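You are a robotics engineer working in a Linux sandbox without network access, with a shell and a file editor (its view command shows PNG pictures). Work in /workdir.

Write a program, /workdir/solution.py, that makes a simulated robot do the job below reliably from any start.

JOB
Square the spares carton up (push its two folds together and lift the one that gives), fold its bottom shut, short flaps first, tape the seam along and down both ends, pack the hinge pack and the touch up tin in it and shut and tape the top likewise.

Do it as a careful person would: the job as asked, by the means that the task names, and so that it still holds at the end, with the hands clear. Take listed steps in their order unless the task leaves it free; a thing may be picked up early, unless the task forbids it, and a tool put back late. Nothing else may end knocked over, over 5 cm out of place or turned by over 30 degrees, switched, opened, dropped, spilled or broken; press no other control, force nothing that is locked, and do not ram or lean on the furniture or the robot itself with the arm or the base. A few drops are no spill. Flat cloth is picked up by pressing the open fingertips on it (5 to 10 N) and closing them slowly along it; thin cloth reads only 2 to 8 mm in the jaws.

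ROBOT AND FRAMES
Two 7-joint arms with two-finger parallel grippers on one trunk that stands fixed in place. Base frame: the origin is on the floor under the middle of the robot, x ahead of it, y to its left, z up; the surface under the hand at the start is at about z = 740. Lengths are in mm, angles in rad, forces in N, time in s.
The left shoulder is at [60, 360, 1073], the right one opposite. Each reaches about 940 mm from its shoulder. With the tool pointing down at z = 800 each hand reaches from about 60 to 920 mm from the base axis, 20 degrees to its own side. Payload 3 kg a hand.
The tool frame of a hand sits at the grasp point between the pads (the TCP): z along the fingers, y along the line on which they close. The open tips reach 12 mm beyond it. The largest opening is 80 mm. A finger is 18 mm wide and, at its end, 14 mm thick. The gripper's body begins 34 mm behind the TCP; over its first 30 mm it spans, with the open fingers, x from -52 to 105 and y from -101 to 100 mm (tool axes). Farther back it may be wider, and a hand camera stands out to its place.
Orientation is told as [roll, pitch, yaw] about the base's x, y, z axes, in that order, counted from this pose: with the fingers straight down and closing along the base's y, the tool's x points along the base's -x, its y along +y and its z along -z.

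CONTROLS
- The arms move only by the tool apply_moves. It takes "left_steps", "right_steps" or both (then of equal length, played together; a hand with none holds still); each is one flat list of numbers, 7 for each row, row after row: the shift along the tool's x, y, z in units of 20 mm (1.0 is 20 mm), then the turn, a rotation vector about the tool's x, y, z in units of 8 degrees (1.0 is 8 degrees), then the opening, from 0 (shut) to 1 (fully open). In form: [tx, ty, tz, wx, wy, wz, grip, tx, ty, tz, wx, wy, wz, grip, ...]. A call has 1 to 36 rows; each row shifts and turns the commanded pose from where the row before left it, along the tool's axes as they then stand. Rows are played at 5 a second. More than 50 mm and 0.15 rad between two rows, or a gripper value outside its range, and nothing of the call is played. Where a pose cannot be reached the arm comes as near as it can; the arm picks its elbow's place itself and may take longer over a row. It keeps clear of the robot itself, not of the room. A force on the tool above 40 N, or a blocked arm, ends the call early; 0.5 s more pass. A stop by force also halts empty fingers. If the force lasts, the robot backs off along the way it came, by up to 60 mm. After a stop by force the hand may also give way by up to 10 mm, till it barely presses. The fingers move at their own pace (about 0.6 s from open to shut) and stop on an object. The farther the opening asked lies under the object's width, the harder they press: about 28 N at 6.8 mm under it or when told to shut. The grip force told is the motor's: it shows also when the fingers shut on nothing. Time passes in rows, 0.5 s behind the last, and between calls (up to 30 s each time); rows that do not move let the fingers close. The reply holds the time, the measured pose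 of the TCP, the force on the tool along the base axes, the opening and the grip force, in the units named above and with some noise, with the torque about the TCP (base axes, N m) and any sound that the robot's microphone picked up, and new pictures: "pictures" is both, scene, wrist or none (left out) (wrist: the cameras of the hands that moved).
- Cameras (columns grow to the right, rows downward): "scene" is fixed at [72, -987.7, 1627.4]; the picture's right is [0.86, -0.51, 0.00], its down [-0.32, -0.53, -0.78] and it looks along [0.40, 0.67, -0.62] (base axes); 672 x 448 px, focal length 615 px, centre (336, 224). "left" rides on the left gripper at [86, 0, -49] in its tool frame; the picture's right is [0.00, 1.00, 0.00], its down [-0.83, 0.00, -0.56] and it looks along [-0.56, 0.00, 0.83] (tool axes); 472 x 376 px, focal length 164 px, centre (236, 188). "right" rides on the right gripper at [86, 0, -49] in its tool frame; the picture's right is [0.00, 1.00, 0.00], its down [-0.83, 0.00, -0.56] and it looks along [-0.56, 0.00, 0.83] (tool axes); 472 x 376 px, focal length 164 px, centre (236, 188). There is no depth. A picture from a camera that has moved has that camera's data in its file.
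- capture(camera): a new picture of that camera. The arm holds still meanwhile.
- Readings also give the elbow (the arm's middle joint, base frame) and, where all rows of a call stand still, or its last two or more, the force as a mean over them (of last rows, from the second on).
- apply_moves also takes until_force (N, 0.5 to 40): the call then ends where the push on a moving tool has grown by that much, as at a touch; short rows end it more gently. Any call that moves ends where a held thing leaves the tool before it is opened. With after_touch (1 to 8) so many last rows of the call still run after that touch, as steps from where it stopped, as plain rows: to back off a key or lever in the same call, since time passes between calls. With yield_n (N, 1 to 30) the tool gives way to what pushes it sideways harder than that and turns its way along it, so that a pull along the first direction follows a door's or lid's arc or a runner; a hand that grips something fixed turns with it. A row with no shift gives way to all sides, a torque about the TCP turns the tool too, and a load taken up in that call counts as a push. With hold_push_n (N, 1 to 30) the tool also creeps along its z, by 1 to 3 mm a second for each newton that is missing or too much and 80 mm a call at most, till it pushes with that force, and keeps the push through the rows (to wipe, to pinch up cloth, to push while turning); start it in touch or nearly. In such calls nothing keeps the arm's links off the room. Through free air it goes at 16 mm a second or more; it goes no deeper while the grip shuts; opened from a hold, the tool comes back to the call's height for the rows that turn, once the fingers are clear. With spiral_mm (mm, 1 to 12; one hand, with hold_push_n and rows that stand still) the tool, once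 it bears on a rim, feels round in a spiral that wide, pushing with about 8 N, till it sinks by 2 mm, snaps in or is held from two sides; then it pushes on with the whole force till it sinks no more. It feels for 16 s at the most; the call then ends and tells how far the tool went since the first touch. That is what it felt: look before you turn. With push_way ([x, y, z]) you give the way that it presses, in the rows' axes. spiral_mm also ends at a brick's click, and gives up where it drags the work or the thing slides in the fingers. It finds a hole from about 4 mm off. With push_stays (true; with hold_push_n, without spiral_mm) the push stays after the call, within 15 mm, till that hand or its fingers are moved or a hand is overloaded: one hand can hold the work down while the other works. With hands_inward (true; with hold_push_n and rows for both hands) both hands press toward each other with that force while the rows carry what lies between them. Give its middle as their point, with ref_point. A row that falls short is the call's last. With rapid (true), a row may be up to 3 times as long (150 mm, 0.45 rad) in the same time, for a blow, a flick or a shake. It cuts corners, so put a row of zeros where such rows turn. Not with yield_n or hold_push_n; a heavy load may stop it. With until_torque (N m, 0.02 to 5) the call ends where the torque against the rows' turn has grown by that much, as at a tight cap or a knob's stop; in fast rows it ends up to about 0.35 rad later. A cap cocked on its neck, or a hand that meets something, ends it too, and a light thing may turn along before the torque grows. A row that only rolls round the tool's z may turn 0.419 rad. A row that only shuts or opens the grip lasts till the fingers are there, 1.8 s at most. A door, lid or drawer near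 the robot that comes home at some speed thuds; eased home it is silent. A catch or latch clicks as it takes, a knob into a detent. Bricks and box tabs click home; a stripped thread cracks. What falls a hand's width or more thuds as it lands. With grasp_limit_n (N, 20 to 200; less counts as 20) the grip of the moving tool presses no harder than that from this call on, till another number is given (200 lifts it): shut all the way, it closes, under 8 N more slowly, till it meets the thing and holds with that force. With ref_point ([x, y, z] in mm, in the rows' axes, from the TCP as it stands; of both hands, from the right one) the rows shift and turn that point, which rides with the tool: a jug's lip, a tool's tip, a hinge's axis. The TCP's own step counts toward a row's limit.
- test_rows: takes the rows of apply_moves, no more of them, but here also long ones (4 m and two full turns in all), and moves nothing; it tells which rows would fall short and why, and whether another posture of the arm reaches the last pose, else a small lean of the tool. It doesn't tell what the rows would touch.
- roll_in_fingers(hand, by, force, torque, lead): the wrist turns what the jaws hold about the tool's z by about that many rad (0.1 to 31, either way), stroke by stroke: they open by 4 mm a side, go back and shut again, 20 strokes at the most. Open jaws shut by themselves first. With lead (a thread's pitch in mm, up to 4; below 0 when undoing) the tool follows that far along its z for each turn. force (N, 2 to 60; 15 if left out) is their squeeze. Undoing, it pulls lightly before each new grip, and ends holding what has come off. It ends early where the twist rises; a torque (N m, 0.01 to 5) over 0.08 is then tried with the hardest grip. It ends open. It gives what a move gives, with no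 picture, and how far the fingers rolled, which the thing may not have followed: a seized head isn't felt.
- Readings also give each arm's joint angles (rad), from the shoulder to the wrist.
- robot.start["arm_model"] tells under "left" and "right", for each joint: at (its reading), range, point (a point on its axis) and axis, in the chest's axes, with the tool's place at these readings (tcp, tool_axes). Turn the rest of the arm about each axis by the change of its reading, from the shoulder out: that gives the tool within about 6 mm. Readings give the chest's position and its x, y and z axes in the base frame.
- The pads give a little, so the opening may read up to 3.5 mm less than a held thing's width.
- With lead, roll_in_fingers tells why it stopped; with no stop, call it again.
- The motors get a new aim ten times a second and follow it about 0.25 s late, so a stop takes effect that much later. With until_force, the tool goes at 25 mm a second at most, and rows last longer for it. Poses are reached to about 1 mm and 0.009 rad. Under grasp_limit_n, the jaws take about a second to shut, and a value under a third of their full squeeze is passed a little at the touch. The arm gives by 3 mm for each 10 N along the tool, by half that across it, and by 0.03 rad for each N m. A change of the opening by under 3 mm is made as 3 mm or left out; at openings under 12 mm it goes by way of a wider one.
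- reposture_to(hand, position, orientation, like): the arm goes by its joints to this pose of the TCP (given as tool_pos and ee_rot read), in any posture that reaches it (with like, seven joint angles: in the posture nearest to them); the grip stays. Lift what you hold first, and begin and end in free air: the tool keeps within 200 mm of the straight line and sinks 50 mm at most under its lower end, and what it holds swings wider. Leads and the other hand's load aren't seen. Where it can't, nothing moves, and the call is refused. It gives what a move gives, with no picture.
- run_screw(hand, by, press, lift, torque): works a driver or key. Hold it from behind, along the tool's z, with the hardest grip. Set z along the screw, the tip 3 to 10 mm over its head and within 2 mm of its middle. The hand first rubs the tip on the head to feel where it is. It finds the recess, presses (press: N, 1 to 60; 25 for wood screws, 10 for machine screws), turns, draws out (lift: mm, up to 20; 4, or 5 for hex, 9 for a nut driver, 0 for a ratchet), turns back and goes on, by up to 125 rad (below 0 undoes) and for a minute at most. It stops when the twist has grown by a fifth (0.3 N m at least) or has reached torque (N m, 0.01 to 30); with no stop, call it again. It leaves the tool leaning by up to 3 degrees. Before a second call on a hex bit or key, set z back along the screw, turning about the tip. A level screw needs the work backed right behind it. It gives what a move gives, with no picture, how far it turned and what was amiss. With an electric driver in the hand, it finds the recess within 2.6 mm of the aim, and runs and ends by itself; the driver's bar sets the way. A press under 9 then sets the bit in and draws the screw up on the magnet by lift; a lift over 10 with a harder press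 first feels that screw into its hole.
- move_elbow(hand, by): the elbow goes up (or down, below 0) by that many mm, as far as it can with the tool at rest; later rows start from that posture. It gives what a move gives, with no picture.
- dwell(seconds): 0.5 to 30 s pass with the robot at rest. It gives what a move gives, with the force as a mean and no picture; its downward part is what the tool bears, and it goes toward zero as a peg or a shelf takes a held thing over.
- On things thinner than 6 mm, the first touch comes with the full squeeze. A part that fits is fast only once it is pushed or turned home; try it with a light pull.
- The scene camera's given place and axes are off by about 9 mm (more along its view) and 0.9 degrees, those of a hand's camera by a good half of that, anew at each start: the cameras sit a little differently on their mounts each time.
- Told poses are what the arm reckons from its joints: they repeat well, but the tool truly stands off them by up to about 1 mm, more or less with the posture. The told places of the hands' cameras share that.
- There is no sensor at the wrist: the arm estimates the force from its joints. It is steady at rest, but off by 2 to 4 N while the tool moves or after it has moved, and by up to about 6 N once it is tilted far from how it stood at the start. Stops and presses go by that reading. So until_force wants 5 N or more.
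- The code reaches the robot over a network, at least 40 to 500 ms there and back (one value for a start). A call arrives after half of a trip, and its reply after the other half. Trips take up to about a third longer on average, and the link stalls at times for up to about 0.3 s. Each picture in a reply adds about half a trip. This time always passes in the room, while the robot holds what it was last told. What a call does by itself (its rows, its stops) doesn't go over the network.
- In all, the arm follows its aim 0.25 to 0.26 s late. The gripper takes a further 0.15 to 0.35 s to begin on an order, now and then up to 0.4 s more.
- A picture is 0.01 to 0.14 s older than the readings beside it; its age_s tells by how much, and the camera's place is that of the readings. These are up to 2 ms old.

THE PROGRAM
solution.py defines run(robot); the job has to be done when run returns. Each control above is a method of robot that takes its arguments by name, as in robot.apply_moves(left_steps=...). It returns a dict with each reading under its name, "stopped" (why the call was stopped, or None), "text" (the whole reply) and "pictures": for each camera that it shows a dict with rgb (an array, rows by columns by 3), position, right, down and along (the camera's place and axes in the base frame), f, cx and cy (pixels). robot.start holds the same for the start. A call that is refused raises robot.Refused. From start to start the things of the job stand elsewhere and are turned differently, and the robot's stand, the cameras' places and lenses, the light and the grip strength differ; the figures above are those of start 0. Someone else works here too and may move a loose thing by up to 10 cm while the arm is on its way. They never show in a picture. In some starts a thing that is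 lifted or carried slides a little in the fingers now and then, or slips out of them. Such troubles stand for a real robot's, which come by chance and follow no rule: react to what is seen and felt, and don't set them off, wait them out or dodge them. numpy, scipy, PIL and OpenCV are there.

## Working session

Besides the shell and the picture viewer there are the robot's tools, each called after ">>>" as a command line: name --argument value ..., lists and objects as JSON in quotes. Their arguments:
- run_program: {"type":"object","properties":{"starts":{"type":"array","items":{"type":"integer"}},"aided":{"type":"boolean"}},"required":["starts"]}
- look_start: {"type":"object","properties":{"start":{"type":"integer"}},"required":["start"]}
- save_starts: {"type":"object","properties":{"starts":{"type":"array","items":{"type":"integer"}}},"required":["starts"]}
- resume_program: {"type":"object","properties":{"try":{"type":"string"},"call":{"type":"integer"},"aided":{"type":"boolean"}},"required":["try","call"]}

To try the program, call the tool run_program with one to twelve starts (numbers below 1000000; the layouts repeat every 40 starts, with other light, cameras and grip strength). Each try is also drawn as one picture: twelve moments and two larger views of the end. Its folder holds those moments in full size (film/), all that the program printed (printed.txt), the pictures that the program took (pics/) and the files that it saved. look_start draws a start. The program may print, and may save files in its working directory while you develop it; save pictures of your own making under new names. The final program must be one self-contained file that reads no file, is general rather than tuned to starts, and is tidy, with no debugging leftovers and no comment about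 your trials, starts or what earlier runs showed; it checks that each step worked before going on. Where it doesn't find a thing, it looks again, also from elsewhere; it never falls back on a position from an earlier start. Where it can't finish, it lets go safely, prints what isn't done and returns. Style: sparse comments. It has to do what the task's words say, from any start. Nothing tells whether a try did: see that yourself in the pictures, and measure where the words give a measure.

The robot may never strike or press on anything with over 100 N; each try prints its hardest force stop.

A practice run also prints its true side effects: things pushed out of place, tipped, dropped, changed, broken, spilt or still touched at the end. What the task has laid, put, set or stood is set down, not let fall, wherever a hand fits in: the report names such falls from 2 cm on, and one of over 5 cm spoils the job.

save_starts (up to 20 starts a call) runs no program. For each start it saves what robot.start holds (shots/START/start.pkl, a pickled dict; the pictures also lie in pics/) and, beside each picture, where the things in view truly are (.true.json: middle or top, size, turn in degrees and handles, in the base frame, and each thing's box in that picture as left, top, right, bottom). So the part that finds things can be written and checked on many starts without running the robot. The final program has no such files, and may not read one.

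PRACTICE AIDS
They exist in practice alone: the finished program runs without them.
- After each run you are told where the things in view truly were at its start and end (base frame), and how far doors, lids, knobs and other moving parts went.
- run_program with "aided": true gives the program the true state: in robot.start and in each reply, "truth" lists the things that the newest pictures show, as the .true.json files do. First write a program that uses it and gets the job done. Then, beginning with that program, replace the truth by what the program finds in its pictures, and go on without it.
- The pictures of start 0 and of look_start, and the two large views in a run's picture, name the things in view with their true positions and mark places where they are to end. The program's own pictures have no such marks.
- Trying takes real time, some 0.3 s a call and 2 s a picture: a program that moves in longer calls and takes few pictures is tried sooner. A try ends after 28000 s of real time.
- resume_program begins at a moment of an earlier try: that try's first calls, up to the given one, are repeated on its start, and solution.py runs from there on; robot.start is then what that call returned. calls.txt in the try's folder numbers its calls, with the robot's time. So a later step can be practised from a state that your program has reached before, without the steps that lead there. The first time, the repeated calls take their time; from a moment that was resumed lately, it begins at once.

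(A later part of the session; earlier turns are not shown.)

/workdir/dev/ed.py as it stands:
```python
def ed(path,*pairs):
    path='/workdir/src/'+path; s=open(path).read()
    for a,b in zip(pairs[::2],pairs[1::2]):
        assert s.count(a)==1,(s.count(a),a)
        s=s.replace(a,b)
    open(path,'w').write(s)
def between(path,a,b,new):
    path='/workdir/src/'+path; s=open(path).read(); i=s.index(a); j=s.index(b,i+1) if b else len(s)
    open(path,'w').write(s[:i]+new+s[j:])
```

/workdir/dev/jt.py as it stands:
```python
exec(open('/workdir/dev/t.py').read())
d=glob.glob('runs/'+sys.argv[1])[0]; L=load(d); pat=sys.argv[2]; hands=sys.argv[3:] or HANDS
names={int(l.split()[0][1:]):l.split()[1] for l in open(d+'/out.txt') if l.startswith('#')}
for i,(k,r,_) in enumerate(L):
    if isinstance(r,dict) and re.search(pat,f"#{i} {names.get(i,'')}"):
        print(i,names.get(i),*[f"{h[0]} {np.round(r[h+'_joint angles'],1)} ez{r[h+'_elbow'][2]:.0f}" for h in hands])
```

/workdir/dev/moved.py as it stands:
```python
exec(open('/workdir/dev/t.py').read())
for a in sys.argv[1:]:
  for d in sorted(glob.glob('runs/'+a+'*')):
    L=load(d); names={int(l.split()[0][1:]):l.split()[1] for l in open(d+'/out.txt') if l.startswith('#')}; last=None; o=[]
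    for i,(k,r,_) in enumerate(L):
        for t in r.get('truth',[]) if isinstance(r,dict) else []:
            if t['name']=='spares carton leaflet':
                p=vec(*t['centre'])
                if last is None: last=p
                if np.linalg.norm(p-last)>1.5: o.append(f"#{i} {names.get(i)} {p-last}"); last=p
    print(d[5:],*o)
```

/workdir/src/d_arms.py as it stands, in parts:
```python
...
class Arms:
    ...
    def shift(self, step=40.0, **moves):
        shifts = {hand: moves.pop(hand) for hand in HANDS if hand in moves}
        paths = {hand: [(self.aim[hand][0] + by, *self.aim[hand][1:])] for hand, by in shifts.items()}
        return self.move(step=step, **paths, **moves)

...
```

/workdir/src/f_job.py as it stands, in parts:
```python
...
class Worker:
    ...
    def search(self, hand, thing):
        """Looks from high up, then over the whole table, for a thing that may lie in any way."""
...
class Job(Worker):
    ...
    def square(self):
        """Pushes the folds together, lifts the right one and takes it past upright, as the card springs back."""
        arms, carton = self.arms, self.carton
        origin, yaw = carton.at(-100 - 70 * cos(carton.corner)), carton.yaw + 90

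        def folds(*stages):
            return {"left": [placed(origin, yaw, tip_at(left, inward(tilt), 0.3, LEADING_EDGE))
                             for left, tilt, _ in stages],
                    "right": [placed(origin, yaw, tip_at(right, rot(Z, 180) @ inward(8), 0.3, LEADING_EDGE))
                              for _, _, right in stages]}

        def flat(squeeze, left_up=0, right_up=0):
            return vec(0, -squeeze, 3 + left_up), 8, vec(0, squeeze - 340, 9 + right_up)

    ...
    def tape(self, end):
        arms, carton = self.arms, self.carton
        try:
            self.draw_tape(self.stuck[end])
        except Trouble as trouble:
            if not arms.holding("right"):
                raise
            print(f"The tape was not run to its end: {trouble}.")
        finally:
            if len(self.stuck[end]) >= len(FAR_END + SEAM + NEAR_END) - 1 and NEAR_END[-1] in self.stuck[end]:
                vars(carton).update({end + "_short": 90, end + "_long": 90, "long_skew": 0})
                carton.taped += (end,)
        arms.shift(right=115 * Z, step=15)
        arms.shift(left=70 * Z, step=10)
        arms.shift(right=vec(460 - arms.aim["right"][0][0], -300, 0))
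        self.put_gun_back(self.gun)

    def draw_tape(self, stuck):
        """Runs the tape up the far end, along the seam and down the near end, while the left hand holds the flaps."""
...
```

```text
truly, at the end (base frame, mm): spares carton middle [595.0, 47.0, 790.0], turned 0.0 degrees; spares carton back top flap middle [595.0, -61.0, 838.0], turned to 90.3 degrees (shut 90.0, open 0.0); spares carton front top flap middle [595.0, 11.0, 838.0], turned to 90.3 degrees (shut 90.0, open 0.0); spares carton right top flap middle [661.0, -25.0, 834.0], turned to 90.0 degrees (shut 90.0, open 0.0); spares carton left top flap middle [529.0, -25.0, 834.0], turned to 90.0 degrees (shut 90.0, open 0.0); spares carton back wall middle [595.0, -97.0, 790.0], turned to 90.2 degrees (shut 90.0, open 0.0); spares carton right wall middle [697.0, -25.0, 790.0], turned to 89.8 degrees (shut 90.0, open 0.0); spares carton left wall middle [493.0, -25.0, 790.0], turned to 89.8 degrees (shut 90.0, open 0.0); circuit breaker middle [635.0, 325.0, 778.0], turned -90.0 degrees; circuit breaker middle [635.0, 375.0, 778.0], turned -90.0 degrees; spares carton leaflet middle [932.0, -206.0, 873.0], turned -90.0 degrees; circuit breaker middle [765.0, 340.0, 778.0], turned -90.0 degrees; thumb screw middle [535.0, 410.0, 758.0], turned -90.0 degrees; circuit breaker middle [765.0, 390.0, 778.0], turned -90.0 degrees; fault current switch middle [635.0, 440.0, 778.0], turned -90.0 degrees
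truly, parts that move: spares carton back bottom flap turns from 90 (shut) to 0 (open) degrees: 0 at the start, 0 to 90.3 on the way, 90 at the end; spares carton right bottom flap turns from 90 (shut) to 0 (open) degrees: -0 at the start, -0.1 to 94.1 on the way, 89.7 at the end; spares carton back wall turns from 90 (shut) to 0 (open) degrees: 178 at the start, 76.9 to 178 on the way, 90.2 at the end; spares carton right wall turns from 90 (shut) to 0 (open) degrees: 2 at the start, 2 to 103.1 on the way, 89.8 at the end; spares carton front bottom flap turns from 90 (shut) to 0 (open) degrees: 0 at the start, 0 to 90.3 on the way, 90 at the end; spares carton left bottom flap turns from 90 (shut) to 0 (open) degrees: 0 at the start, 0 to 93.5 on the way, 89.7 at the end; spares carton back top flap turns from 90 (shut) to 0 (open) degrees: 0 at the start, -67.6 to 90.3 on the way, 90.3 at the end; spares carton left wall turns from 90 (shut) to 0 (open) degrees: 2 at the start, 2 to 103.1 on the way, 89.8 at the end

start 31: the program ran to its end; ended at 702 s after 296 calls; force stops 0; side effects: none; picture: runs/061_start31/film.png
truly, at the start (base frame, mm): hinge pack middle [573.0, 92.0, 760.0], turned -104.0 degrees; spares carton inside top [754.0, -124.0, 813.0], turned -178.0 degrees; touch up tin middle [753.0, 6.0, 769.0], turned 105.0 degrees; spares carton right top flap middle [589.0, -253.0, 744.0], turned to -0.0 degrees (shut 90.0, open 0.0); spares carton back top flap middle [620.0, -256.0, 751.0], turned to 0.0 degrees (shut 90.0, open 0.0); spares carton back wall middle [616.0, -172.0, 751.0], turned to 178.0 degrees (shut 90.0, open 0.0); circuit breaker middle [635.0, 325.0, 778.0], turned -90.0 degrees; circuit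 breaker middle [765.0, 340.0, 778.0], turned -90.0 degrees; spares carton back bottom flap middle [613.0, -89.0, 751.0], turned to 0.0 degrees (shut 90.0, open 0.0); circuit breaker middle [635.0, 375.0, 778.0], turned -90.0 degrees; spares carton front bottom flap middle [752.0, -83.0, 742.0], turned to 0.0 degrees (shut 90.0, open 0.0); spares carton left bottom flap middle [783.0, -85.0, 748.0], turned to 0.0 degrees (shut 90.0, open 0.0); spares carton front top flap middle [759.0, -250.0, 742.0], turned to 0.0 degrees (shut 90.0, open 0.0); circuit breaker middle [765.0, 390.0, 778.0], turned -90.0 degrees; spares carton left top flap middle [789.0, -245.0, 748.0], turned to 0.0 degrees (shut 90.0, open 0.0); blue tape gun middle [659.0, -546.0, 769.0], turned 10.0 degrees
truly, at the end (base frame, mm): spares carton middle [595.0, 46.0, 790.0], turned 0.0 degrees; spares carton front top flap middle [595.0, 10.0, 838.0], turned to 90.3 degrees (shut 90.0, open 0.0); spares carton back top flap middle [596.0, -62.0, 838.0], turned to 90.3 degrees (shut 90.0, open 0.0); spares carton left top flap middle [529.0, -26.0, 834.0], turned to 90.0 degrees (shut 90.0, open 0.0); spares carton right top flap middle [661.0, -26.0, 834.0], turned to 90.0 degrees (shut 90.0, open 0.0); spares carton back wall middle [596.0, -98.0, 790.0], turned to 90.2 degrees (shut 90.0, open 0.0); spares carton left wall middle [493.0, -26.0, 790.0], turned to 89.8 degrees (shut 90.0, open 0.0); circuit breaker middle [635.0, 325.0, 778.0], turned -90.0 degrees; circuit breaker middle [635.0, 375.0, 778.0], turned -90.0 degrees; circuit breaker middle [765.0, 340.0, 778.0], turned -90.0 degrees; thumb screw middle [535.0, 410.0, 758.0], turned -90.0 degrees; circuit breaker middle [765.0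, 390.0, 778.0], turned -90.0 degrees; fault current switch middle [635.0, 440.0, 778.0], turned -90.0 degrees; spares carton leaflet middle [989.0, -240.0, 873.0], turned -90.0 degrees
truly, parts that move: spares carton right top flap turns from 90 (shut) to 0 (open) degrees: -0 at the start, -0.1 to 93.3 on the way, 90 at the end; spares carton back top flap turns from 90 (shut) to 0 (open) degrees: 0 at the start, -67 to 90.3 on the way, 90.3 at the end; spares carton back wall turns from 90 (shut) to 0 (open) degrees: 178 at the start, 79.6 to 178 on the way, 90.2 at the end; spares carton back bottom flap turns from 90 (shut) to 0 (open) degrees: 0 at the start, 0 to 90.3 on the way, 90 at the end; spares carton front bottom flap turns from 90 (shut) to 0 (open) degrees: 0 at the start, 0 to 90.3 on the way, 90 at the end; spares carton left bottom flap turns from 90 (shut) to 0 (open) degrees: 0 at the start, 0 to 94.3 on the way, 89.7 at the end; spares carton front top flap turns from 90 (shut) to 0 (open) degrees: 0 at the start, -66.8 to 90.3 on the way, 90.3 at the end; spares carton left top flap turns from 90 (shut) to 0 (open) degrees: 0 at the start, -0.9 to 93.9 on the way, 90 at the end

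start 32: the program ran to its end; ended at 685 s after 293 calls; force stops 0; side effects: none; picture: runs/061_start32/film.png
truly, at the start (base frame, mm): spares carton middle [593.0, 90.0, 742.0], turned -17.0 degrees; hinge pack middle [629.0, 275.0, 760.0], turned -81.0 degrees; spares carton inside top [581.0, 49.0, 813.0], turned -17.0 degrees; touch up tin middle [544.0, 361.0, 769.0], turned 155.0 degrees; circuit breaker middle [635.0, 525.0, 778.0], turned -90.0 degrees; spares carton back bottom flap middle [702.0, -31.0, 751.0], turned to 0.0 degrees (shut 90.0, open 0.0); spares carton back wall middle [727.0, 49.0, 751.0], turned to 178.0 degrees (shut 90.0, open 0.0); circuit breaker middle [635.0, 575.0, 778.0], turned -90.0 degrees; spares carton front bottom flap middle [569.0, 9.0, 742.0], turned to 0.0 degrees (shut 90.0, open 0.0); spares carton left bottom flap middle [541.0, 22.0, 748.0], turned to 0.0 degrees (shut 90.0, open 0.0); thumb screw middle [535.0, 610.0, 758.0], turned -90.0 degrees; spares carton left wall middle [564.0, 98.0, 748.0], turned to 2.0 degrees (shut 90.0, open 0.0); spares carton leaflet middle [927.0, -1.0, 873.0], turned -102.0 degrees; spares carton back top flap middle [751.0, 129.0, 751.0], turned to 0.0 degrees (shut 90.0, open 0.0); fault current switch middle [635.0, 640.0, 778.0], turned -90.0 degrees; circuit breaker middle [765.0, 540.0, 778.0], turned -90.0 degrees
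truly, at the end (base frame, mm): spares carton middle [595.0, 46.0, 790.0], turned -1.0 degrees; spares carton back top flap middle [594.0, -62.0, 838.0], turned to 90.3 degrees (shut 90.0, open 0.0); spares carton front top flap middle [594.0, 10.0, 838.0], turned to 90.3 degrees (shut 90.0, open 0.0); spares carton right top flap middle [660.0, -27.0, 834.0], turned to 90.0 degrees (shut 90.0, open 0.0); spares carton left top flap middle [528.0, -25.0, 834.0], turned to 90.0 degrees (shut 90.0, open 0.0); spares carton back wall middle [593.0, -98.0, 790.0], turned to 90.2 degrees (shut 90.0, open 0.0); spares carton left wall middle [492.0, -25.0, 790.0], turned to 89.8 degrees (shut 90.0, open 0.0); blue tape gun middle [715.0, -353.0, 769.0], turned 0.0 degrees; spares carton leaflet middle [927.0, -1.0, 873.0], turned -102.0 degrees
truly, parts that move: spares carton back bottom flap turns from 90 (shut) to 0 (open) degrees: 0 at the start, -0.1 to 90.4 on the way, 90 at the end; spares carton back wall turns from 90 (shut) to 0 (open) degrees: 178 at the start, 76 to 178 on the way, 90.2 at the end; spares carton front bottom flap turns from 90 (shut) to 0 (open) degrees: 0 at the start, 0 to 90.3 on the way, 90.1 at the end; spares carton left bottom flap turns from 90 (shut) to 0 (open) degrees: 0 at the start, 0 to 93.9 on the way, 89.7 at the end; spares carton left wall turns from 90 (shut) to 0 (open) degrees: 2 at the start, 2 to 104 on the way, 89.8 at the end; spares carton back top flap turns from 90 (shut) to 0 (open) degrees: 0 at the start, -66.5 to 90.3 on the way, 90.3 at the end; spares carton left top flap turns from 90 (shut) to 0 (open) degrees: 0 at the start, -0.8 to 93.8 on the way, 90 at the end; spares carton front top flap turns from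 90 (shut) to 0 (open) degrees: 0 at the start, -65.8 to 90.3 on the way, 90.3 at the end

start 33: the program ran to its end; ended at 699 s after 286 calls; force stops 0; side effects: none; picture: runs/061_start33/film.png
truly, at the start (base frame, mm): spares carton middle [736.0, -55.0, 742.0], turned -89.0 degrees; hinge pack middle [662.0, 218.0, 760.0], turned 137.0 degrees; spares carton inside top [694.0, -56.0, 813.0], turned -89.0 degrees; touch up tin middle [796.0, 127.0, 769.0], turned 160.0 degrees; circuit breaker middle [635.0, 375.0, 778.0], turned -90.0 degrees; circuit breaker middle [635.0, 425.0, 778.0], turned -90.0 degrees; circuit breaker middle [765.0, 390.0, 778.0], turned -90.0 degrees; circuit breaker middle [765.0, 440.0, 778.0], turned -90.0 degrees; fault current switch middle [635.0, 490.0, 778.0], turned -90.0 degrees; spares carton back bottom flap middle [656.0, -197.0, 751.0], turned to 0.0 degrees (shut 90.0, open 0.0); thumb screw middle [535.0, 460.0, 758.0], turned -90.0 degrees; spares carton right bottom flap middle [660.0, -227.0, 744.0], turned to -0.0 degrees (shut 90.0, open 0.0); circuit breaker middle [765.0, 490.0, 778.0], turned -90.0 degrees; spares carton back wall middle [740.0, -195.0, 751.0], turned to 178.0 degrees (shut 90.0, open 0.0); blue tape gun middle [674.0, -425.0, 769.0], turned 0.0 degrees; spares carton right wall middle [740.0, -225.0, 744.0], turned to 2.0 degrees (shut 90.0, open 0.0)
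truly, at the end (base frame, mm): spares carton middle [595.0, 46.0, 790.0], turned 0.0 degrees; spares carton back top flap middle [596.0, -62.0, 838.0], turned to 90.3 degrees (shut 90.0, open 0.0); spares carton front top flap middle [595.0, 11.0, 838.0], turned to 90.3 degrees (shut 90.0, open 0.0); spares carton right top flap middle [662.0, -25.0, 834.0], turned to 90.0 degrees (shut 90.0, open 0.0); spares carton left top flap middle [529.0, -25.0, 834.0], turned to 90.0 degrees (shut 90.0, open 0.0); spares carton back wall middle [596.0, -97.0, 790.0], turned to 90.2 degrees (shut 90.0, open 0.0); spares carton left wall middle [494.0, -26.0, 790.0], turned to 89.8 degrees (shut 90.0, open 0.0); circuit breaker middle [635.0, 375.0, 778.0], turned -90.0 degrees; blue tape gun middle [676.0, -427.0, 769.0], turned -1.0 degrees; circuit breaker middle [635.0, 425.0, 778.0], turned -90.0 degrees; circuit breaker middle [765.0, 390.0, 778.0], turned -90.0 degrees; spares carton leaflet middle [996.0, -216.0, 873.0], turned -82.0 degrees; thumb screw middle [535.0, 460.0, 758.0], turned -90.0 degrees
truly, parts that move: spares carton back bottom flap turns from 90 (shut) to 0 (open) degrees: 0 at the start, 0 to 90.3 on the way, 90 at the end; spares carton right bottom flap turns from 90 (shut) to 0 (open) degrees: -0 at the start, -0 to 94 on the way, 89.7 at the end; spares carton back wall turns from 90 (shut) to 0 (open) degrees: 178 at the start, 75.4 to 178 on the way, 90.2 at the end; spares carton right wall turns from 90 (shut) to 0 (open) degrees: 2 at the start, 2 to 104.6 on the way, 89.8 at the end; spares carton front bottom flap turns from 90 (shut) to 0 (open) degrees: 0 at the start, 0 to 90.3 on the way, 90 at the end; spares carton left bottom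 flap turns from 90 (shut) to 0 (open) degrees: 0 at the start, 0 to 93.7 on the way, 89.7 at the end; spares carton left wall turns from 90 (shut) to 0 (open) degrees: 2 at the start, 2 to 104.6 on the way, 89.8 at the end; spares carton back top flap turns from 90 (shut) to 0 (open) degrees: 0 at the start, -67.6 to 90.3 on the way, 90.3 at the end

start 34: the program ran to its end; ended at 695 s after 295 calls; force stops 0; side effects: none; picture: runs/061_start34/film.png
truly, at the start (base frame, mm): spares carton middle [608.0, -106.0, 742.0], turned -102.0 degrees; hinge pack middle [658.0, 125.0, 760.0], turned 26.0 degrees; spares carton inside top [566.0, -98.0, 813.0], turned -102.0 degrees; touch up tin middle [734.0, -4.0, 769.0], turned -178.0 degrees; circuit breaker middle [635.0, 325.0, 778.0], turned -90.0 degrees; spares carton left bottom flap middle [536.0, -60.0, 748.0], turned to 0.0 degrees (shut 90.0, open 0.0); spares carton left wall middle [614.0, -77.0, 748.0], turned to 2.0 degrees (shut 90.0, open 0.0); circuit breaker middle [635.0, 375.0, 778.0], turned -90.0 degrees; spares carton front bottom flap middle [525.0, -89.0, 742.0], turned to 0.0 degrees (shut 90.0, open 0.0); spares carton right bottom flap middle [494.0, -256.0, 744.0], turned to -0.0 degrees (shut 90.0, open 0.0); spares carton back bottom flap middle [497.0, -226.0, 751.0], turned to 0.0 degrees (shut 90.0, open 0.0); spares carton back wall middle [579.0, -243.0, 751.0], turned to 178.0 degrees (shut 90.0, open 0.0); spares carton right wall middle [572.0, -273.0, 744.0], turned to 2.0 degrees (shut 90.0, open 0.0); thumb screw middle [535.0, 410.0, 758.0], turned -90.0 degrees; spares carton left top flap middle [692.0, -93.0, 748.0], turned to 0.0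 degrees (shut 90.0, open 0.0); circuit breaker middle [765.0, 340.0, 778.0], turned -90.0 degrees
truly, at the end (base frame, mm): spares carton middle [595.0, 46.0, 790.0], turned 0.0 degrees; spares carton front top flap middle [595.0, 11.0, 838.0], turned to 90.3 degrees (shut 90.0, open 0.0); spares carton back top flap middle [595.0, -62.0, 838.0], turned to 90.3 degrees (shut 90.0, open 0.0); spares carton left top flap middle [529.0, -26.0, 834.0], turned to 90.0 degrees (shut 90.0, open 0.0); spares carton right top flap middle [661.0, -26.0, 834.0], turned to 90.0 degrees (shut 90.0, open 0.0); spares carton back wall middle [595.0, -97.0, 790.0], turned to 90.2 degrees (shut 90.0, open 0.0); spares carton left wall middle [493.0, -26.0, 790.0], turned to 89.8 degrees (shut 90.0, open 0.0); spares carton right wall middle [697.0, -26.0, 790.0], turned to 89.8 degrees (shut 90.0, open 0.0); circuit breaker middle [635.0, 325.0, 778.0], turned -90.0 degrees; circuit breaker middle [635.0, 375.0, 778.0], turned -90.0 degrees; circuit breaker middle [765.0, 340.0, 778.0], turned -90.0 degrees; thumb screw middle [535.0, 410.0, 758.0], turned -90.0 degrees; circuit breaker middle [765.0, 390.0, 778.0], turned -90.0 degrees; fault current switch middle [635.0, 440.0, 778.0], turned -90.0 degrees; spares carton leaflet middle [992.0, -218.0, 873.0], turned -88.0 degrees
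truly, parts that move: spares carton left bottom flap turns from 90 (shut) to 0 (open) degrees: 0 at the start, 0 to 93.4 on the way, 89.7 at the end; spares carton left wall turns from 90 (shut) to 0 (open) degrees: 2 at the start, 2 to 100.1 on the way, 89.8 at the end; spares carton front bottom flap turns from 90 (shut) to 0 (open) degrees: 0 at the start, 0 to 90.3 on the way, 90 at the end; spares carton right bottom flap turns from 90 (shut) to 0 (open) degrees: -0 at the start, -0 to 94.1 on the way, 89.7 at the end; spares carton back bottom flap turns from 90 (shut) to 0 (open) degrees: 0 at the start, 0 to 90.3 on the way, 90 at the end; spares carton back wall turns from 90 (shut) to 0 (open) degrees: 178 at the start, 79.9 to 178 on the way, 90.2 at the end; spares carton right wall turns from 90 (shut) to 0 (open) degrees: 2 at the start, 2 to 100.1 on the way, 89.8 at the end; spares carton left top flap turns from 90 (shut) to 0 (open) degrees: 0 at the start, -0.8 to 92.8 on the way, 90 at the end

start 37: the program ran to its end; ended at 684 s after 277 calls; force stops 0; side effects: none; picture: runs/061_start37/film.png
truly, at the start (base frame, mm): spares carton middle [725.0, 2.0, 742.0], turned -80.0 degrees; hinge pack middle [638.0, 174.0, 760.0], turned 124.0 degrees; spares carton inside top [683.0, -5.0, 813.0], turned -80.0 degrees; touch up tin middle [835.0, 207.0, 769.0], turned -122.0 degrees; circuit breaker middle [635.0, 475.0, 778.0], turned -90.0 degrees; circuit breaker middle [635.0, 525.0, 778.0], turned -90.0 degrees; spares carton back bottom flap middle [666.0, -150.0, 751.0], turned to 0.0 degrees (shut 90.0, open 0.0); spares carton right bottom flap middle [675.0, -179.0, 744.0], turned to -0.0 degrees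 (shut 90.0, open 0.0); thumb screw middle [535.0, 560.0, 758.0], turned -90.0 degrees; blue tape gun middle [676.0, -363.0, 769.0], turned 21.0 degrees; circuit breaker middle [765.0, 490.0, 778.0], turned -90.0 degrees; fault current switch middle [635.0, 590.0, 778.0], turned -90.0 degrees; spares carton back wall middle [749.0, -136.0, 751.0], turned to 178.0 degrees (shut 90.0, open 0.0); spares carton right wall middle [754.0, -166.0, 744.0], turned to 2.0 degrees (shut 90.0, open 0.0); circuit breaker middle [765.0, 540.0, 778.0], turned -90.0 degrees; spares carton front bottom flap middle [642.0, -12.0, 742.0], turned to 0.0 degrees (shut 90.0, open 0.0)
truly, at the end (base frame, mm): spares carton middle [594.0, 47.0, 790.0], turned 0.0 degrees; spares carton back top flap middle [594.0, -61.0, 838.0], turned to 90.3 degrees (shut 90.0, open 0.0); spares carton front top flap middle [594.0, 11.0, 838.0], turned to 90.3 degrees (shut 90.0, open 0.0); spares carton left top flap middle [528.0, -25.0, 834.0], turned to 90.0 degrees (shut 90.0, open 0.0); spares carton right top flap middle [660.0, -25.0, 834.0], turned to 90.0 degrees (shut 90.0, open 0.0); spares carton back wall middle [594.0, -97.0, 790.0], turned to 90.2 degrees (shut 90.0, open 0.0); spares carton left wall middle [492.0, -25.0, 790.0], turned to 89.8 degrees (shut 90.0, open 0.0); spares carton right wall middle [696.0, -25.0, 790.0], turned to 89.8 degrees (shut 90.0, open 0.0); blue tape gun middle [683.0, -362.0, 769.0], turned 22.0 degrees
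truly, parts that move: spares carton back bottom flap turns from 90 (shut) to 0 (open) degrees: 0 at the start, 0 to 90.3 on the way, 90 at the end; spares carton right bottom flap turns from 90 (shut) to 0 (open) degrees: -0 at the start, -0 to 93.1 on the way, 89.7 at the end; spares carton back wall turns from 90 (shut) to 0 (open) degrees: 178 at the start, 76.4 to 178 on the way, 90.2 at the end; spares carton right wall turns from 90 (shut) to 0 (open) degrees: 2 at the start, 2 to 103.6 on the way, 89.8 at the end; spares carton front bottom flap turns from 90 (shut) to 0 (open) degrees: 0 at the start, 0 to 90.3 on the way, 90 at the end; spares carton left bottom flap turns from 90 (shut) to 0 (open) degrees: 0 at the start, 0 to 93.2 on the way, 89.7 at the end; spares carton left wall turns from 90 (shut) to 0 (open) degrees: 2 at the start, 2 to 103.6 on the way, 89.8 at the end; spares carton left top flap turns from 90 (shut) to 0 (open) degrees: 0 at the start, -1 to 93.2 on the way, 90 at the end
```

```bash
cd /workdir; python3 dev/sum.py 061 | cut -c1-150; python3 dev/moved.py 061 | grep '#'
```

```text
061_start24 #368 raise_elbow:590 t910 lay37 F(29, '#72 fold_long_flaps:1037') pack q0.61 e1.5 tin q0.73 e0.9 gun q0.43 e2.4 carton q0.81 e1.5
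      #249 draw_tape:1143 t601 heardstopped in row 25 (right hand): the force on the tool p
      #249 The tape was not run to its end: stopped in row 25 (right hand): the force on the tool passed its limit at 42 
      #270 put_gun_back:872 t660 stopped in row 13 (right hand): the held thing left the tool
      #270 Could not put gun back: the hand is empty.
      #306 take_gun:866 t764 stopped in row 12 (right hand): the held thing left the tool
      #306 Could not take gun: the hand is empty.
061_start25 #300 raise_elbow:590 t734 lay36 F(23, '#227 fold_long_flaps:1037') pack q0.69 e0.9 tin q0.63 e1.0 gun q0.69 e1.4 carton q0.81 e1.0
      #96 take_gun:866 t244 stopped in row 7 (right hand): the held thing left the tool;
      #96 Could not take gun: the hand is empty.
061_start26 #289 raise_elbow:590 t772 lay36 F(19, '#46 lift_fold:961') pack q0.47 e2.0 tin q0.61 e1.3 gun q0.56 e2.6 carton q0.82 e1.7
061_start27 #291 raise_elbow:590 t691 lay36 F(21, '#266 draw_tape:1153') pack q0.47 e1.1 tin q0.60 e1.3 gun q0.51 e2.6 carton q0.75 e1.9
061_start28 #271 raise_elbow:590 t690 lay36 F(22, '#243 draw_tape:1150') pack q0.85 e1.1 tin q0.61 e1.0 gun q0.56 e2.0 carton q0.79 e1.7
061_start29 #285 raise_elbow:590 t676 lay36 F(20, '#95 draw_tape:1141') pack q0.55 e7.2 tin q0.67 e1.1 gun q0.53 e2.0 carton q0.77 e2.1
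061_start30 #296 raise_elbow:590 t696 lay40 F(32, '#72 fold_long_flaps:1037') pack q0.66 e1.9 tin q0.60 e2.1 gun q0.74 e2.0 carton q0.80 e1.6
061_start31 #296 raise_elbow:590 t702 lay36 F(22, '#76 fold_long_flaps:1037') pack q0.49 e0.5 tin q0.54 e2.5 gun q0.70 e1.2 carton q0.78 e1.8
061_start32 #293 raise_elbow:590 t685 lay39 F(21, '#70 fold_long_flaps:1037') pack q0.72 e1.2 tin q0.63 e1.3 gun q0.60 e2.2 carton q0.79 e1.2
061_start33 #286 raise_elbow:590 t699 lay36 F(24, '#68 fold_long_flaps:1037') pack q0.65 e2.5 tin q0.61 e0.7 gun q0.53 e2.2 carton q0.79 e1.8
061_start34 #295 raise_elbow:590 t694 lay41 F(25, '#72 fold_long_flaps:1037') pack q0.76 e0.9 tin q0.65 e1.2 gun q0.71 e3.1 carton q0.82 e1.3
061_start37 #277 raise_elbow:590 t684 lay37 F(20, '#59 fold_long_flaps:1037') pack q0.80 e1.5 tin q0.65 e0.6 gun q0.58 e1.3 carton q0.79 e1.6
```

```bash
cd /workdir && sed -n '/^#239 /,/^#276 /p' runs/061_start24/out.txt | sed -E 's/ (bbf|btf|fbf|ftf|lbf|ltf|lw|rbf|rtf)=-?[0-9]+//g' | cut -c1-165; grep '^#249' runs/061_start24/out.txt | cut -c120-400; python3 dev/jt.py 061_start24 '#(243|248|249|250) ' right
```

```text
#239 hover:782 t574 R[663 -515 915] F[0 0 -0] 
   SEE tape gun q0.74 [ 572.3 -530.8    9.9] {} err [ 0.3 -0.8 -0.1]
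#240 has_moved:791 t576 R[631 -521 823] F[1 -1 -2] 
   SEE tape gun q0.76 [ 572.7 -531.    10. ] {} err [ 0.7 -1.  -0. ]
#241 take_gun:857 t579 R[632 -521 768] F[0 -0 -1] 
#242 take_gun:859 t581 R[632 -521 768] F[1 -1 -1] w22.0 in[60 -0 -1] p-0 d0 
#243 take_gun:866 t584 R[679 -471 864] F[-0 1 -6] w22.0 in[60 0 -1] p-0 d-1 
#244 take_gun:867 t586 R[594 -471 893] F[-1 0 -4] w22.0 in[60 0 -0] p0 d-1 
#245 see_carton:760 t587 L[594 101 1050] F[2 1 -2] in[60 1 -1] p0 d-1 
   SEE spares carton q0.93 [593.6 -24.3  -0. ] {'top_short': 91, 'top_long': 38, 'long_skew': 0} err [-0.4 -0.8 -0. ]
#246 draw_tape:1139 t591 L[521 -24 934] F[2 2 2] in[60 0 -0] p0 d-1 
#247 draw_tape:1140 t594 L[521 -26 859] F[0 2 15] in[60 -0 -1] p-0 d-0 
#248 draw_tape:1141 t596 L[521 -24 854] F[1 3 13] in[60 -0 -1] p-0 d0 
#249 draw_tape:1143 t601 R[792 -22 1005] F[-1 2 -0] w22.0 in[-27 -0 -0] p-0 d-1 heard: rip, thud | stopped in row 25 (right hand): the force on the tool passed its l
The tape was not run to its end: stopped in row 25 (right hand): the force on the tool passed its limit at 42 N (the readings are from after the stop); the commanded
#250 tape:1090 t604 R[791 -22 1121] F[-1 2 -6] w22.0 in[-27 -0 -1] p-0 d-1 heard: snap
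#251 tape:1091 t606 L[521 -25 924] F[0 1 -3] in[-27 -0 -0] p-0 d-1 
#252 tape:1092 t609 R[459 -322 1117] F[0 2 -6] w22.0 in[-27 0 -1] p-0 d-0 
#253 put_gun_back:871 t613 R[680 -471 888] F[0 2 -2] w22.0 in[-27 0 -2] p-0 d-2 
#254 put_gun_back:872 t618 R[634 -520 770] F[2 1 2] w22.0 in[-27 1 1] p0 d1 
#255 put_gun_back:873 t619 R[634 -520 768] F[1 -0 -0] 
#256 put_gun_back:874 t621 R[633 -520 837] F[1 -1 -1] 
#257 hover:782 t622 R[661 -516 914] F[-0 -0 1] 
   SEE tape gun q0.81 [ 661.9 -516.5   10.4] {} err [ 1.9 -0.5  0.4]
#258 hover:782 t625 R[750 -499 916] F[-0 -1 -1] 
   SEE tape gun q0.69 [ 662.  -516.4   10.3] {} err [ 2.  -0.4  0.3]
#259 put_gun_back:879 t630 R[561 -335 1059] F[1 -1 -1] 
#260 see_carton:760 t633 L[593 102 1046] F[1 0 -1] R[595 -149 1048] F[2 -0 -1] 
   SEE spares carton q0.94 [ 479.5 -101.6  -72.2] {'top_short': 89, 'top_long': 40, 'long_skew': -1} err [ 1.   0.4 -0.2]
#261 take_gun:852 t637 R[560 -335 1060] F[1 -1 0] 
#262 hover:782 t639 R[751 -502 917] F[2 -0 -0] 
   SEE tape gun q0.76 [ 662.4 -516.3   10.5] {} err [ 2.4 -0.3  0.5]
#263 has_moved:791 t641 R[721 -505 823] F[2 -0 -0] 
   SEE tape gun q0.58 [ 661.3 -516.9   10.3] {} err [ 1.3 -0.9  0.3]
#264 take_gun:857 t645 R[722 -505 768] F[0 0 1] 
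#265 take_gun:859 t646 R[722 -505 767] F[0 -0 1] w22.0 in[63 -0 -2] p-1 d0 
#266 take_gun:866 t650 R[770 -453 863] F[-1 2 -6] w22.0 in[62 1 -1] p0 d-1 
#267 take_gun:867 t653 R[596 -453 892] F[1 1 -5] w22.0 in[63 0 -1] p-0 d-1 
#268 see_carton:760 t655 L[479 23 1049] F[2 1 -0] in[62 0 -1] p0 d-1 
   SEE spares carton q0.94 [ 477.9 -102.3  -72.3] {'top_short': 90, 'top_long': 39, 'long_skew': 0} err [-0.6 -0.3 -0.3]
#269 put_gun_back:871 t656 R[680 -470 887] F[-1 0 -5] w22.0 in[62 0 -1] p0 d-0 
#270 put_gun_back:872 t660 R[653 -485 826] F[-1 1 -1] w0.0 stopped in row 13 (right hand): the held thing left the tool; the commanded pose is now the measured one
Could not put gun back: the hand is empty.
#271 back_off:583 t664 L[480 23 1049] F[0 1 0] R[660 -518 1040] F[-0 1 -2] 
#272 search:773 t669 L[560 266 1060] F[0 -0 -0] R[561 -335 1061] F[-0 -1 -1] 
#273 search:774 t671 R[653 -485 1011] F[0 -1 -2] 
#274 search:774 t674 R[654 -485 1010] F[2 0 -1] 
   SEE tape gun q0.84 [ 602.  -355.   -42.2] {} err [ 1.  -2.   0.8]
#275 see_carton:760 t688 L[478 23 1049] F[1 1 -2] R[477 -228 1049] F[1 -1 -1] 
   SEE spares carton q0.93 [ 478.7 -102.2  -72.3] {'top_short': 92, 'top_long': 39, 'long_skew': 0} err [ 0.2 -0.2 -0.3]
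#276 take_gun:852 t690 R[561 -335 1059] F[0 -0 -1] 
 in[-27 -0 -0] p-0 d-1 heard: rip, thud | stopped in row 25 (right hand): the force on the tool passed its limit at 42 N (the readings are from after the stop); the commanded pose is now the measured one
243 take_gun:866 r [-0.5  0.7  0.1  1.7  1.1  1.3 -0.4] ez1252
248 draw_tape:1141 r [-0.5  0.5  0.   2.   1.   1.4 -0.5] ez1311
249 draw_tape:1143 r [-0.   1.   0.4  1.2  1.4  1.3  1.2] ez1186
250 tape:1090 r [-0.   0.8  0.4  1.2  1.4  1.2  1.3] ez1236
```

```bash
cd /workdir; cat > /tmp/q.py <<'E'
import glob,re
for d in sorted(glob.glob('/workdir/runs/0*')):
    if d.split('/')[-1]<'047' or '051_start15' in d or d.split('/')[-1][:3] in('054','055','056','057'): continue
    try: T=open(d+'/out.txt').read().split('\n')
    except: continue
    last=None;o=[]
    for l in T:
        if not l.startswith('#'): continue
        m=re.search(r'in\[(\S+) (\S+) (\S+)\] p(\S+) d(\S+)',l)
        if m:
            v=[float(x) for x in m.groups()]
            if last and (abs(v[0]-last[0])>4 or abs(v[2]-last[2])>4 or abs(v[4]-last[4])>4): o.append(f"{' '.join(l.split()[:2])} {last[0]:.0f}->{v[0]:.0f} d{v[4]:.0f}")
            last=v
        elif 'see_carton' not in l and 'draw_tape' not in l and 'lay' not in l: last=None
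        if 'right hand): the held' in l and 'fold_long' not in l: o.append(' '.join(l.split()[:2])+' SLIP')
    if o: print(d.split('/')[-1],'; '.join(o)[:200])
E
python3 /tmp/q.py
```

```text
049_start15 #263 take_gun:809 SLIP
051_start30 #136 put_gun_back:824 SLIP
051_start40 #144 put_gun_back:823 54->53 d5; #145 put_gun_back:824 53->54 d0
053_start2 #94 take_gun:833 58->57 d-4
053_start30 #124 draw_tape:1085 SLIP
059_start19 #94 take_gun:856 SLIP
060_start22 #260 take_gun:866 SLIP
061_start24 #249 draw_tape:1143 60->-27 d-1; #270 put_gun_back:872 SLIP; #306 take_gun:866 SLIP
061_start25 #96 take_gun:866 SLIP
```

```bash
cd /workdir && cat > dev/pieces.py <<'E'
import glob,re,sys
for a in sys.argv[1:]:
  for d in sorted(glob.glob('/workdir/runs/'+a+'*')):
    s=''
    for l in open(d+'/out.txt'):
        if ' lay:' in l: s+='r' if 'rip' in l else '.'
        elif l.startswith('#') and 'heard' in l and ('rip' in l.split('heard')[1].split('|')[0] or 'snap' in l): s+='R'*('rip' in l.split('heard')[1].split('|')[0])+'S'*('snap' in l)
        elif 'feel_length' in l and s[-1]!='|': s+='|'
        if ' put_gun_back' in l and s and s[-1]!=' ': s+=' '
    if '.' in s or 'R' in s: print(d.split('/')[-1],s)
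E
python3 dev/pieces.py 058 059 060 061; python3 - <<'E'
exec(open('dev/ed.py').read())
ed('f_job.py','''        arms, carton = self.arms, self.carton
        try:
            self.draw_tape(self.stuck[end])
''','''        arms, carton, lift = self.arms, self.carton, 115
        try:
            self.draw_tape(self.stuck[end])
''','''            print(f"The tape was not run to its end: {trouble}.")
''','''            print(f"The tape was not run to its end: {trouble}.")
            lift = 230  # the gun may have slid down in the fingers
''','arms.shift(right=115 * Z, step=15)','arms.shift(right=lift * Z, step=15)')
E
```

```text
058_start40 .rrr|R|.rrrrrrrrrrrr..rrS ..rr.r|R|.rrrrrrrrrrrr.rrRSS 
059_start1 rrr|R.rrrrrrrrrrrrrrS rrr|.rrrrrrrrrrrrrrrRSS 
059_start11 rrr|R.rrrrrrrrrrrr.r.rS rrr|R.rrrrrrrrrrrrrrRSS 
059_start12 rr.r|R.rrrrrrrrrrrrrrS rrr|R.rrrrrrrrrrrrrrRSS 
059_start13 rrr|R|.rrrrrrrrrrrrrrS rrr|R|.rrrrrrrrrrrrrrRSS 
059_start14 r.rr|R|.rrrrrrrrrrrrrrS rrr|R|.rrrrrrrrrrr.r.r.rS 
059_start19 rrr|R|.rrrrrrrrrrr.r.r.rS 
059_start3 rrr|R.rrrrrrrrrrrrrrS rrr|R.rrrrrrrrrrrrrrRSS 
059_start5 rrr|R.rrrrrrrrrrrrrrS rrr|R.rrrrrrrrrrrrrrRSS 
059_start6 rrr|R.rrrrrrrrrrrrr.rS rrr|R.rrrrrrrrrrrrrrRSS 
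059_start7 rrr|R.rrrrrrrrrrrrrrS rrr|R.rrrrrrrrrrrrrrRSS 
059_start8 r.rr|R|.rrrrrrrrrrrrrrS r.rr|R|.rrrrrrrrrrrrrrRSS 
059_start9 rrr|R.rrrrrrrrrrrrrrS rrr|R.rrrrrrrrrrrrrrRSS 
060_start19 rrr|R|.rrrrrrrrrrr.r.r.rS rrr|R|.rrrrrrrrrrrrrrRSS 
060_start20 rrr|R.rrrrrrrrrrrrrrS rrr|R|.rrrrrrrrrrrr.rrRSS 
060_start22 rrr|R|.rrrrrrrrrrr.r..r..rS rrr|R.rrrrrrrrrrrr.r.rRSS 
061_start24 rrr|R|.rrrrrrrrrrrrrrS RS rrr|R.rrrrrrrrrrrr.rrRSS 
061_start25 rrr|R.rrrrrrrrrrrrrrS rrr|R.rrrrrrrrrrrrrrRSS 
061_start26 rrr|R.rrrrrrrrrrrrrrS rrr|R.rrrrrrrrrrrrrrRSRS 
061_start27 rrr|R.rrrrrrrrrrrrrrS rrr|R.rrrrrrrrrrrrrrRSS 
061_start28 rrr|R.rrrrrrrrrrrrrrS rrr|R.rrrrrrrrrrrrrrRSS 
061_start29 rrr|R.rrrrrrrrrrrrrrS rrr|R.rrrrrrrrrrrrrrRSS 
061_start30 rrr|R.r.rrrrrrrrrrrrrS rrr|R|.rrrrrrrrrrr.r.r.rRSS 
061_start31 rrr|R.rrrrrrrrrrrrrrS rrr|R.rrrrrrrrrrrrrrRSS 
061_start32 rrr|R|.rrrrrrrrrrrr.r..rS rrr|R.rrrrrrrrrrrrrrRSS 
061_start33 rrr|R.rrrrrrrrrrrrrrS rrr|R.rrrrrrrrrrrrrrRSS 
061_start34 rrr|R|.rrrrrrrrrrrrrrS r......r|R.rrrrrrrrrrrrrrRSS 
061_start37 r.rr|R|.rrrrrrrrrrrrrrS rrr|R.rrrrrrrrrrrrrrRSS 
```

```bash
cd /workdir; f(){ sed -E 's/ (bbf|btf|fbf|ftf|lbf|ltf|lw|rbf|rtf)=-?[0-9]+//g; s/ L\[[^]]*\] F\[[^]]*\]//' | cut -c1-120; }; awk '/ take_gun/{n++} n>6' runs/061_start34/out.txt | grep -E ' (lay|draw_tape):' | sed -n '4,13p' | f; echo; grep -E ' (lay|draw_tape|tape):' runs/061_start33/out.txt | tail -9 | f; echo; grep -E ' (lay|draw_tape|tape):' runs/061_start33/out.txt | grep -B6 -m1 ' tape:' | f
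```

```text
#248 draw_tape:1143 t604 w49.6 R[787 -26 965] F[-4 3 -4] w21.8 in[59 -0 -2] p0 d-0 in[17 -3 81] t0 
#249 lay:1114 t605 w49.6 R[767 -27 965] F[1 4 -5] w22.2 in[59 1 -2] p1 d0 in[17 -3 81] t0 heard: rip
#250 lay:1114 t607 w49.6 R[767 -27 981] F[0 3 -4] w22.9 in[59 3 -2] p2 d-0 in[17 -3 81] t0 
#251 lay:1114 t609 w49.6 R[765 -27 982] F[0 2 -3] w23.7 in[58 5 -2] p5 d0 in[17 -3 81] t0 
#252 lay:1114 t610 w49.6 R[762 -27 982] F[2 2 -2] w24.4 in[57 8 -2] p9 d0 in[17 -3 81] t0 
#253 lay:1114 t612 w49.6 R[760 -26 981] F[1 2 -4] w25.5 in[56 11 -2] p10 d1 in[17 -3 81] t0 
#254 lay:1114 t614 w49.6 R[758 -27 981] F[2 3 -5] w27.0 in[55 14 -3] p15 d1 in[17 -3 81] t0 
#255 lay:1114 t616 w49.6 R[766 -26 999] F[-2 3 -4] w27.0 in[55 13 -3] p14 d1 in[17 -3 81] t0 
#256 lay:1114 t618 w49.6 R[764 -26 999] F[0 2 -5] w27.0 in[54 14 -3] p14 d1 in[17 -3 81] t0 heard: rip
#257 draw_tape:1146 t619 w49.6 R[774 -26 999] F[-4 2 -6] w21.8 in[53 0 -2] p-0 d1 in[17 -3 81] t0 

#270 draw_tape:1156 t663 R[322 -21 926] F[-0 -2 -4] w22.1 in[58 -0 0] p-0 d-1 
#271 lay:1114 t664 R[327 -21 925] F[-7 -2 -1] w22.1 in[58 -0 -0] p-0 d-0 heard: rip
#272 lay:1114 t666 R[328 -21 905] F[-7 -3 -2] w22.1 in[58 -1 -1] p-1 d-0 heard: rip
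#273 lay:1114 t667 R[328 -20 888] F[-8 -3 -2] w22.1 in[59 -1 0] p-1 d-1 heard: rip
#274 draw_tape:1159 t669 R[346 -20 901] F[-4 -3 -4] w22.1 in[58 -1 -1] p-1 d0 heard: snap, rip
#275 draw_tape:1162 t670 R[356 -21 934] F[-1 -2 -2] w22.1 in[59 -1 -1] p-1 d-0 
#276 tape:1090 t672 R[355 -20 1049] F[-2 -3 -2] w22.1 in[58 -1 -1] p-1 d-0 heard: snap
#277 tape:1091 t674 in[59 -1 -1] p-1 d-0 
#278 tape:1092 t677 R[460 -321 1049] F[-0 -1 -2] w22.1 in[59 -1 -0] p-1 d-1 

#125 lay:1114 t307 R[328 -29 994] F[-8 -2 -2] w22.1 in[60 -1 -0] p-1 d-0 heard: rip
#126 lay:1114 t309 R[328 -28 974] F[-6 -2 -2] w22.1 in[60 -1 -0] p-1 d-0 heard: rip
#127 lay:1114 t310 R[328 -28 957] F[-7 -2 -2] w22.1 in[60 -1 -0] p-1 d-0 heard: rip
#128 draw_tape:1159 t312 R[347 -30 970] F[-6 -2 -3] w22.1 in[61 -1 -0] p-1 d-0 
#129 draw_tape:1159 t314 R[389 -29 1007] F[-5 -4 -2] w22.1 in[60 -0 0] p-1 d-0 heard: snap
#130 draw_tape:1162 t316 R[356 -30 1003] F[-0 -2 -2] w22.1 in[59 -1 -0] p-1 d-0 
#131 tape:1090 t318 R[355 -30 1117] F[-1 -2 -3] w22.1 in[60 -2 -0] p-1 d-0 
```

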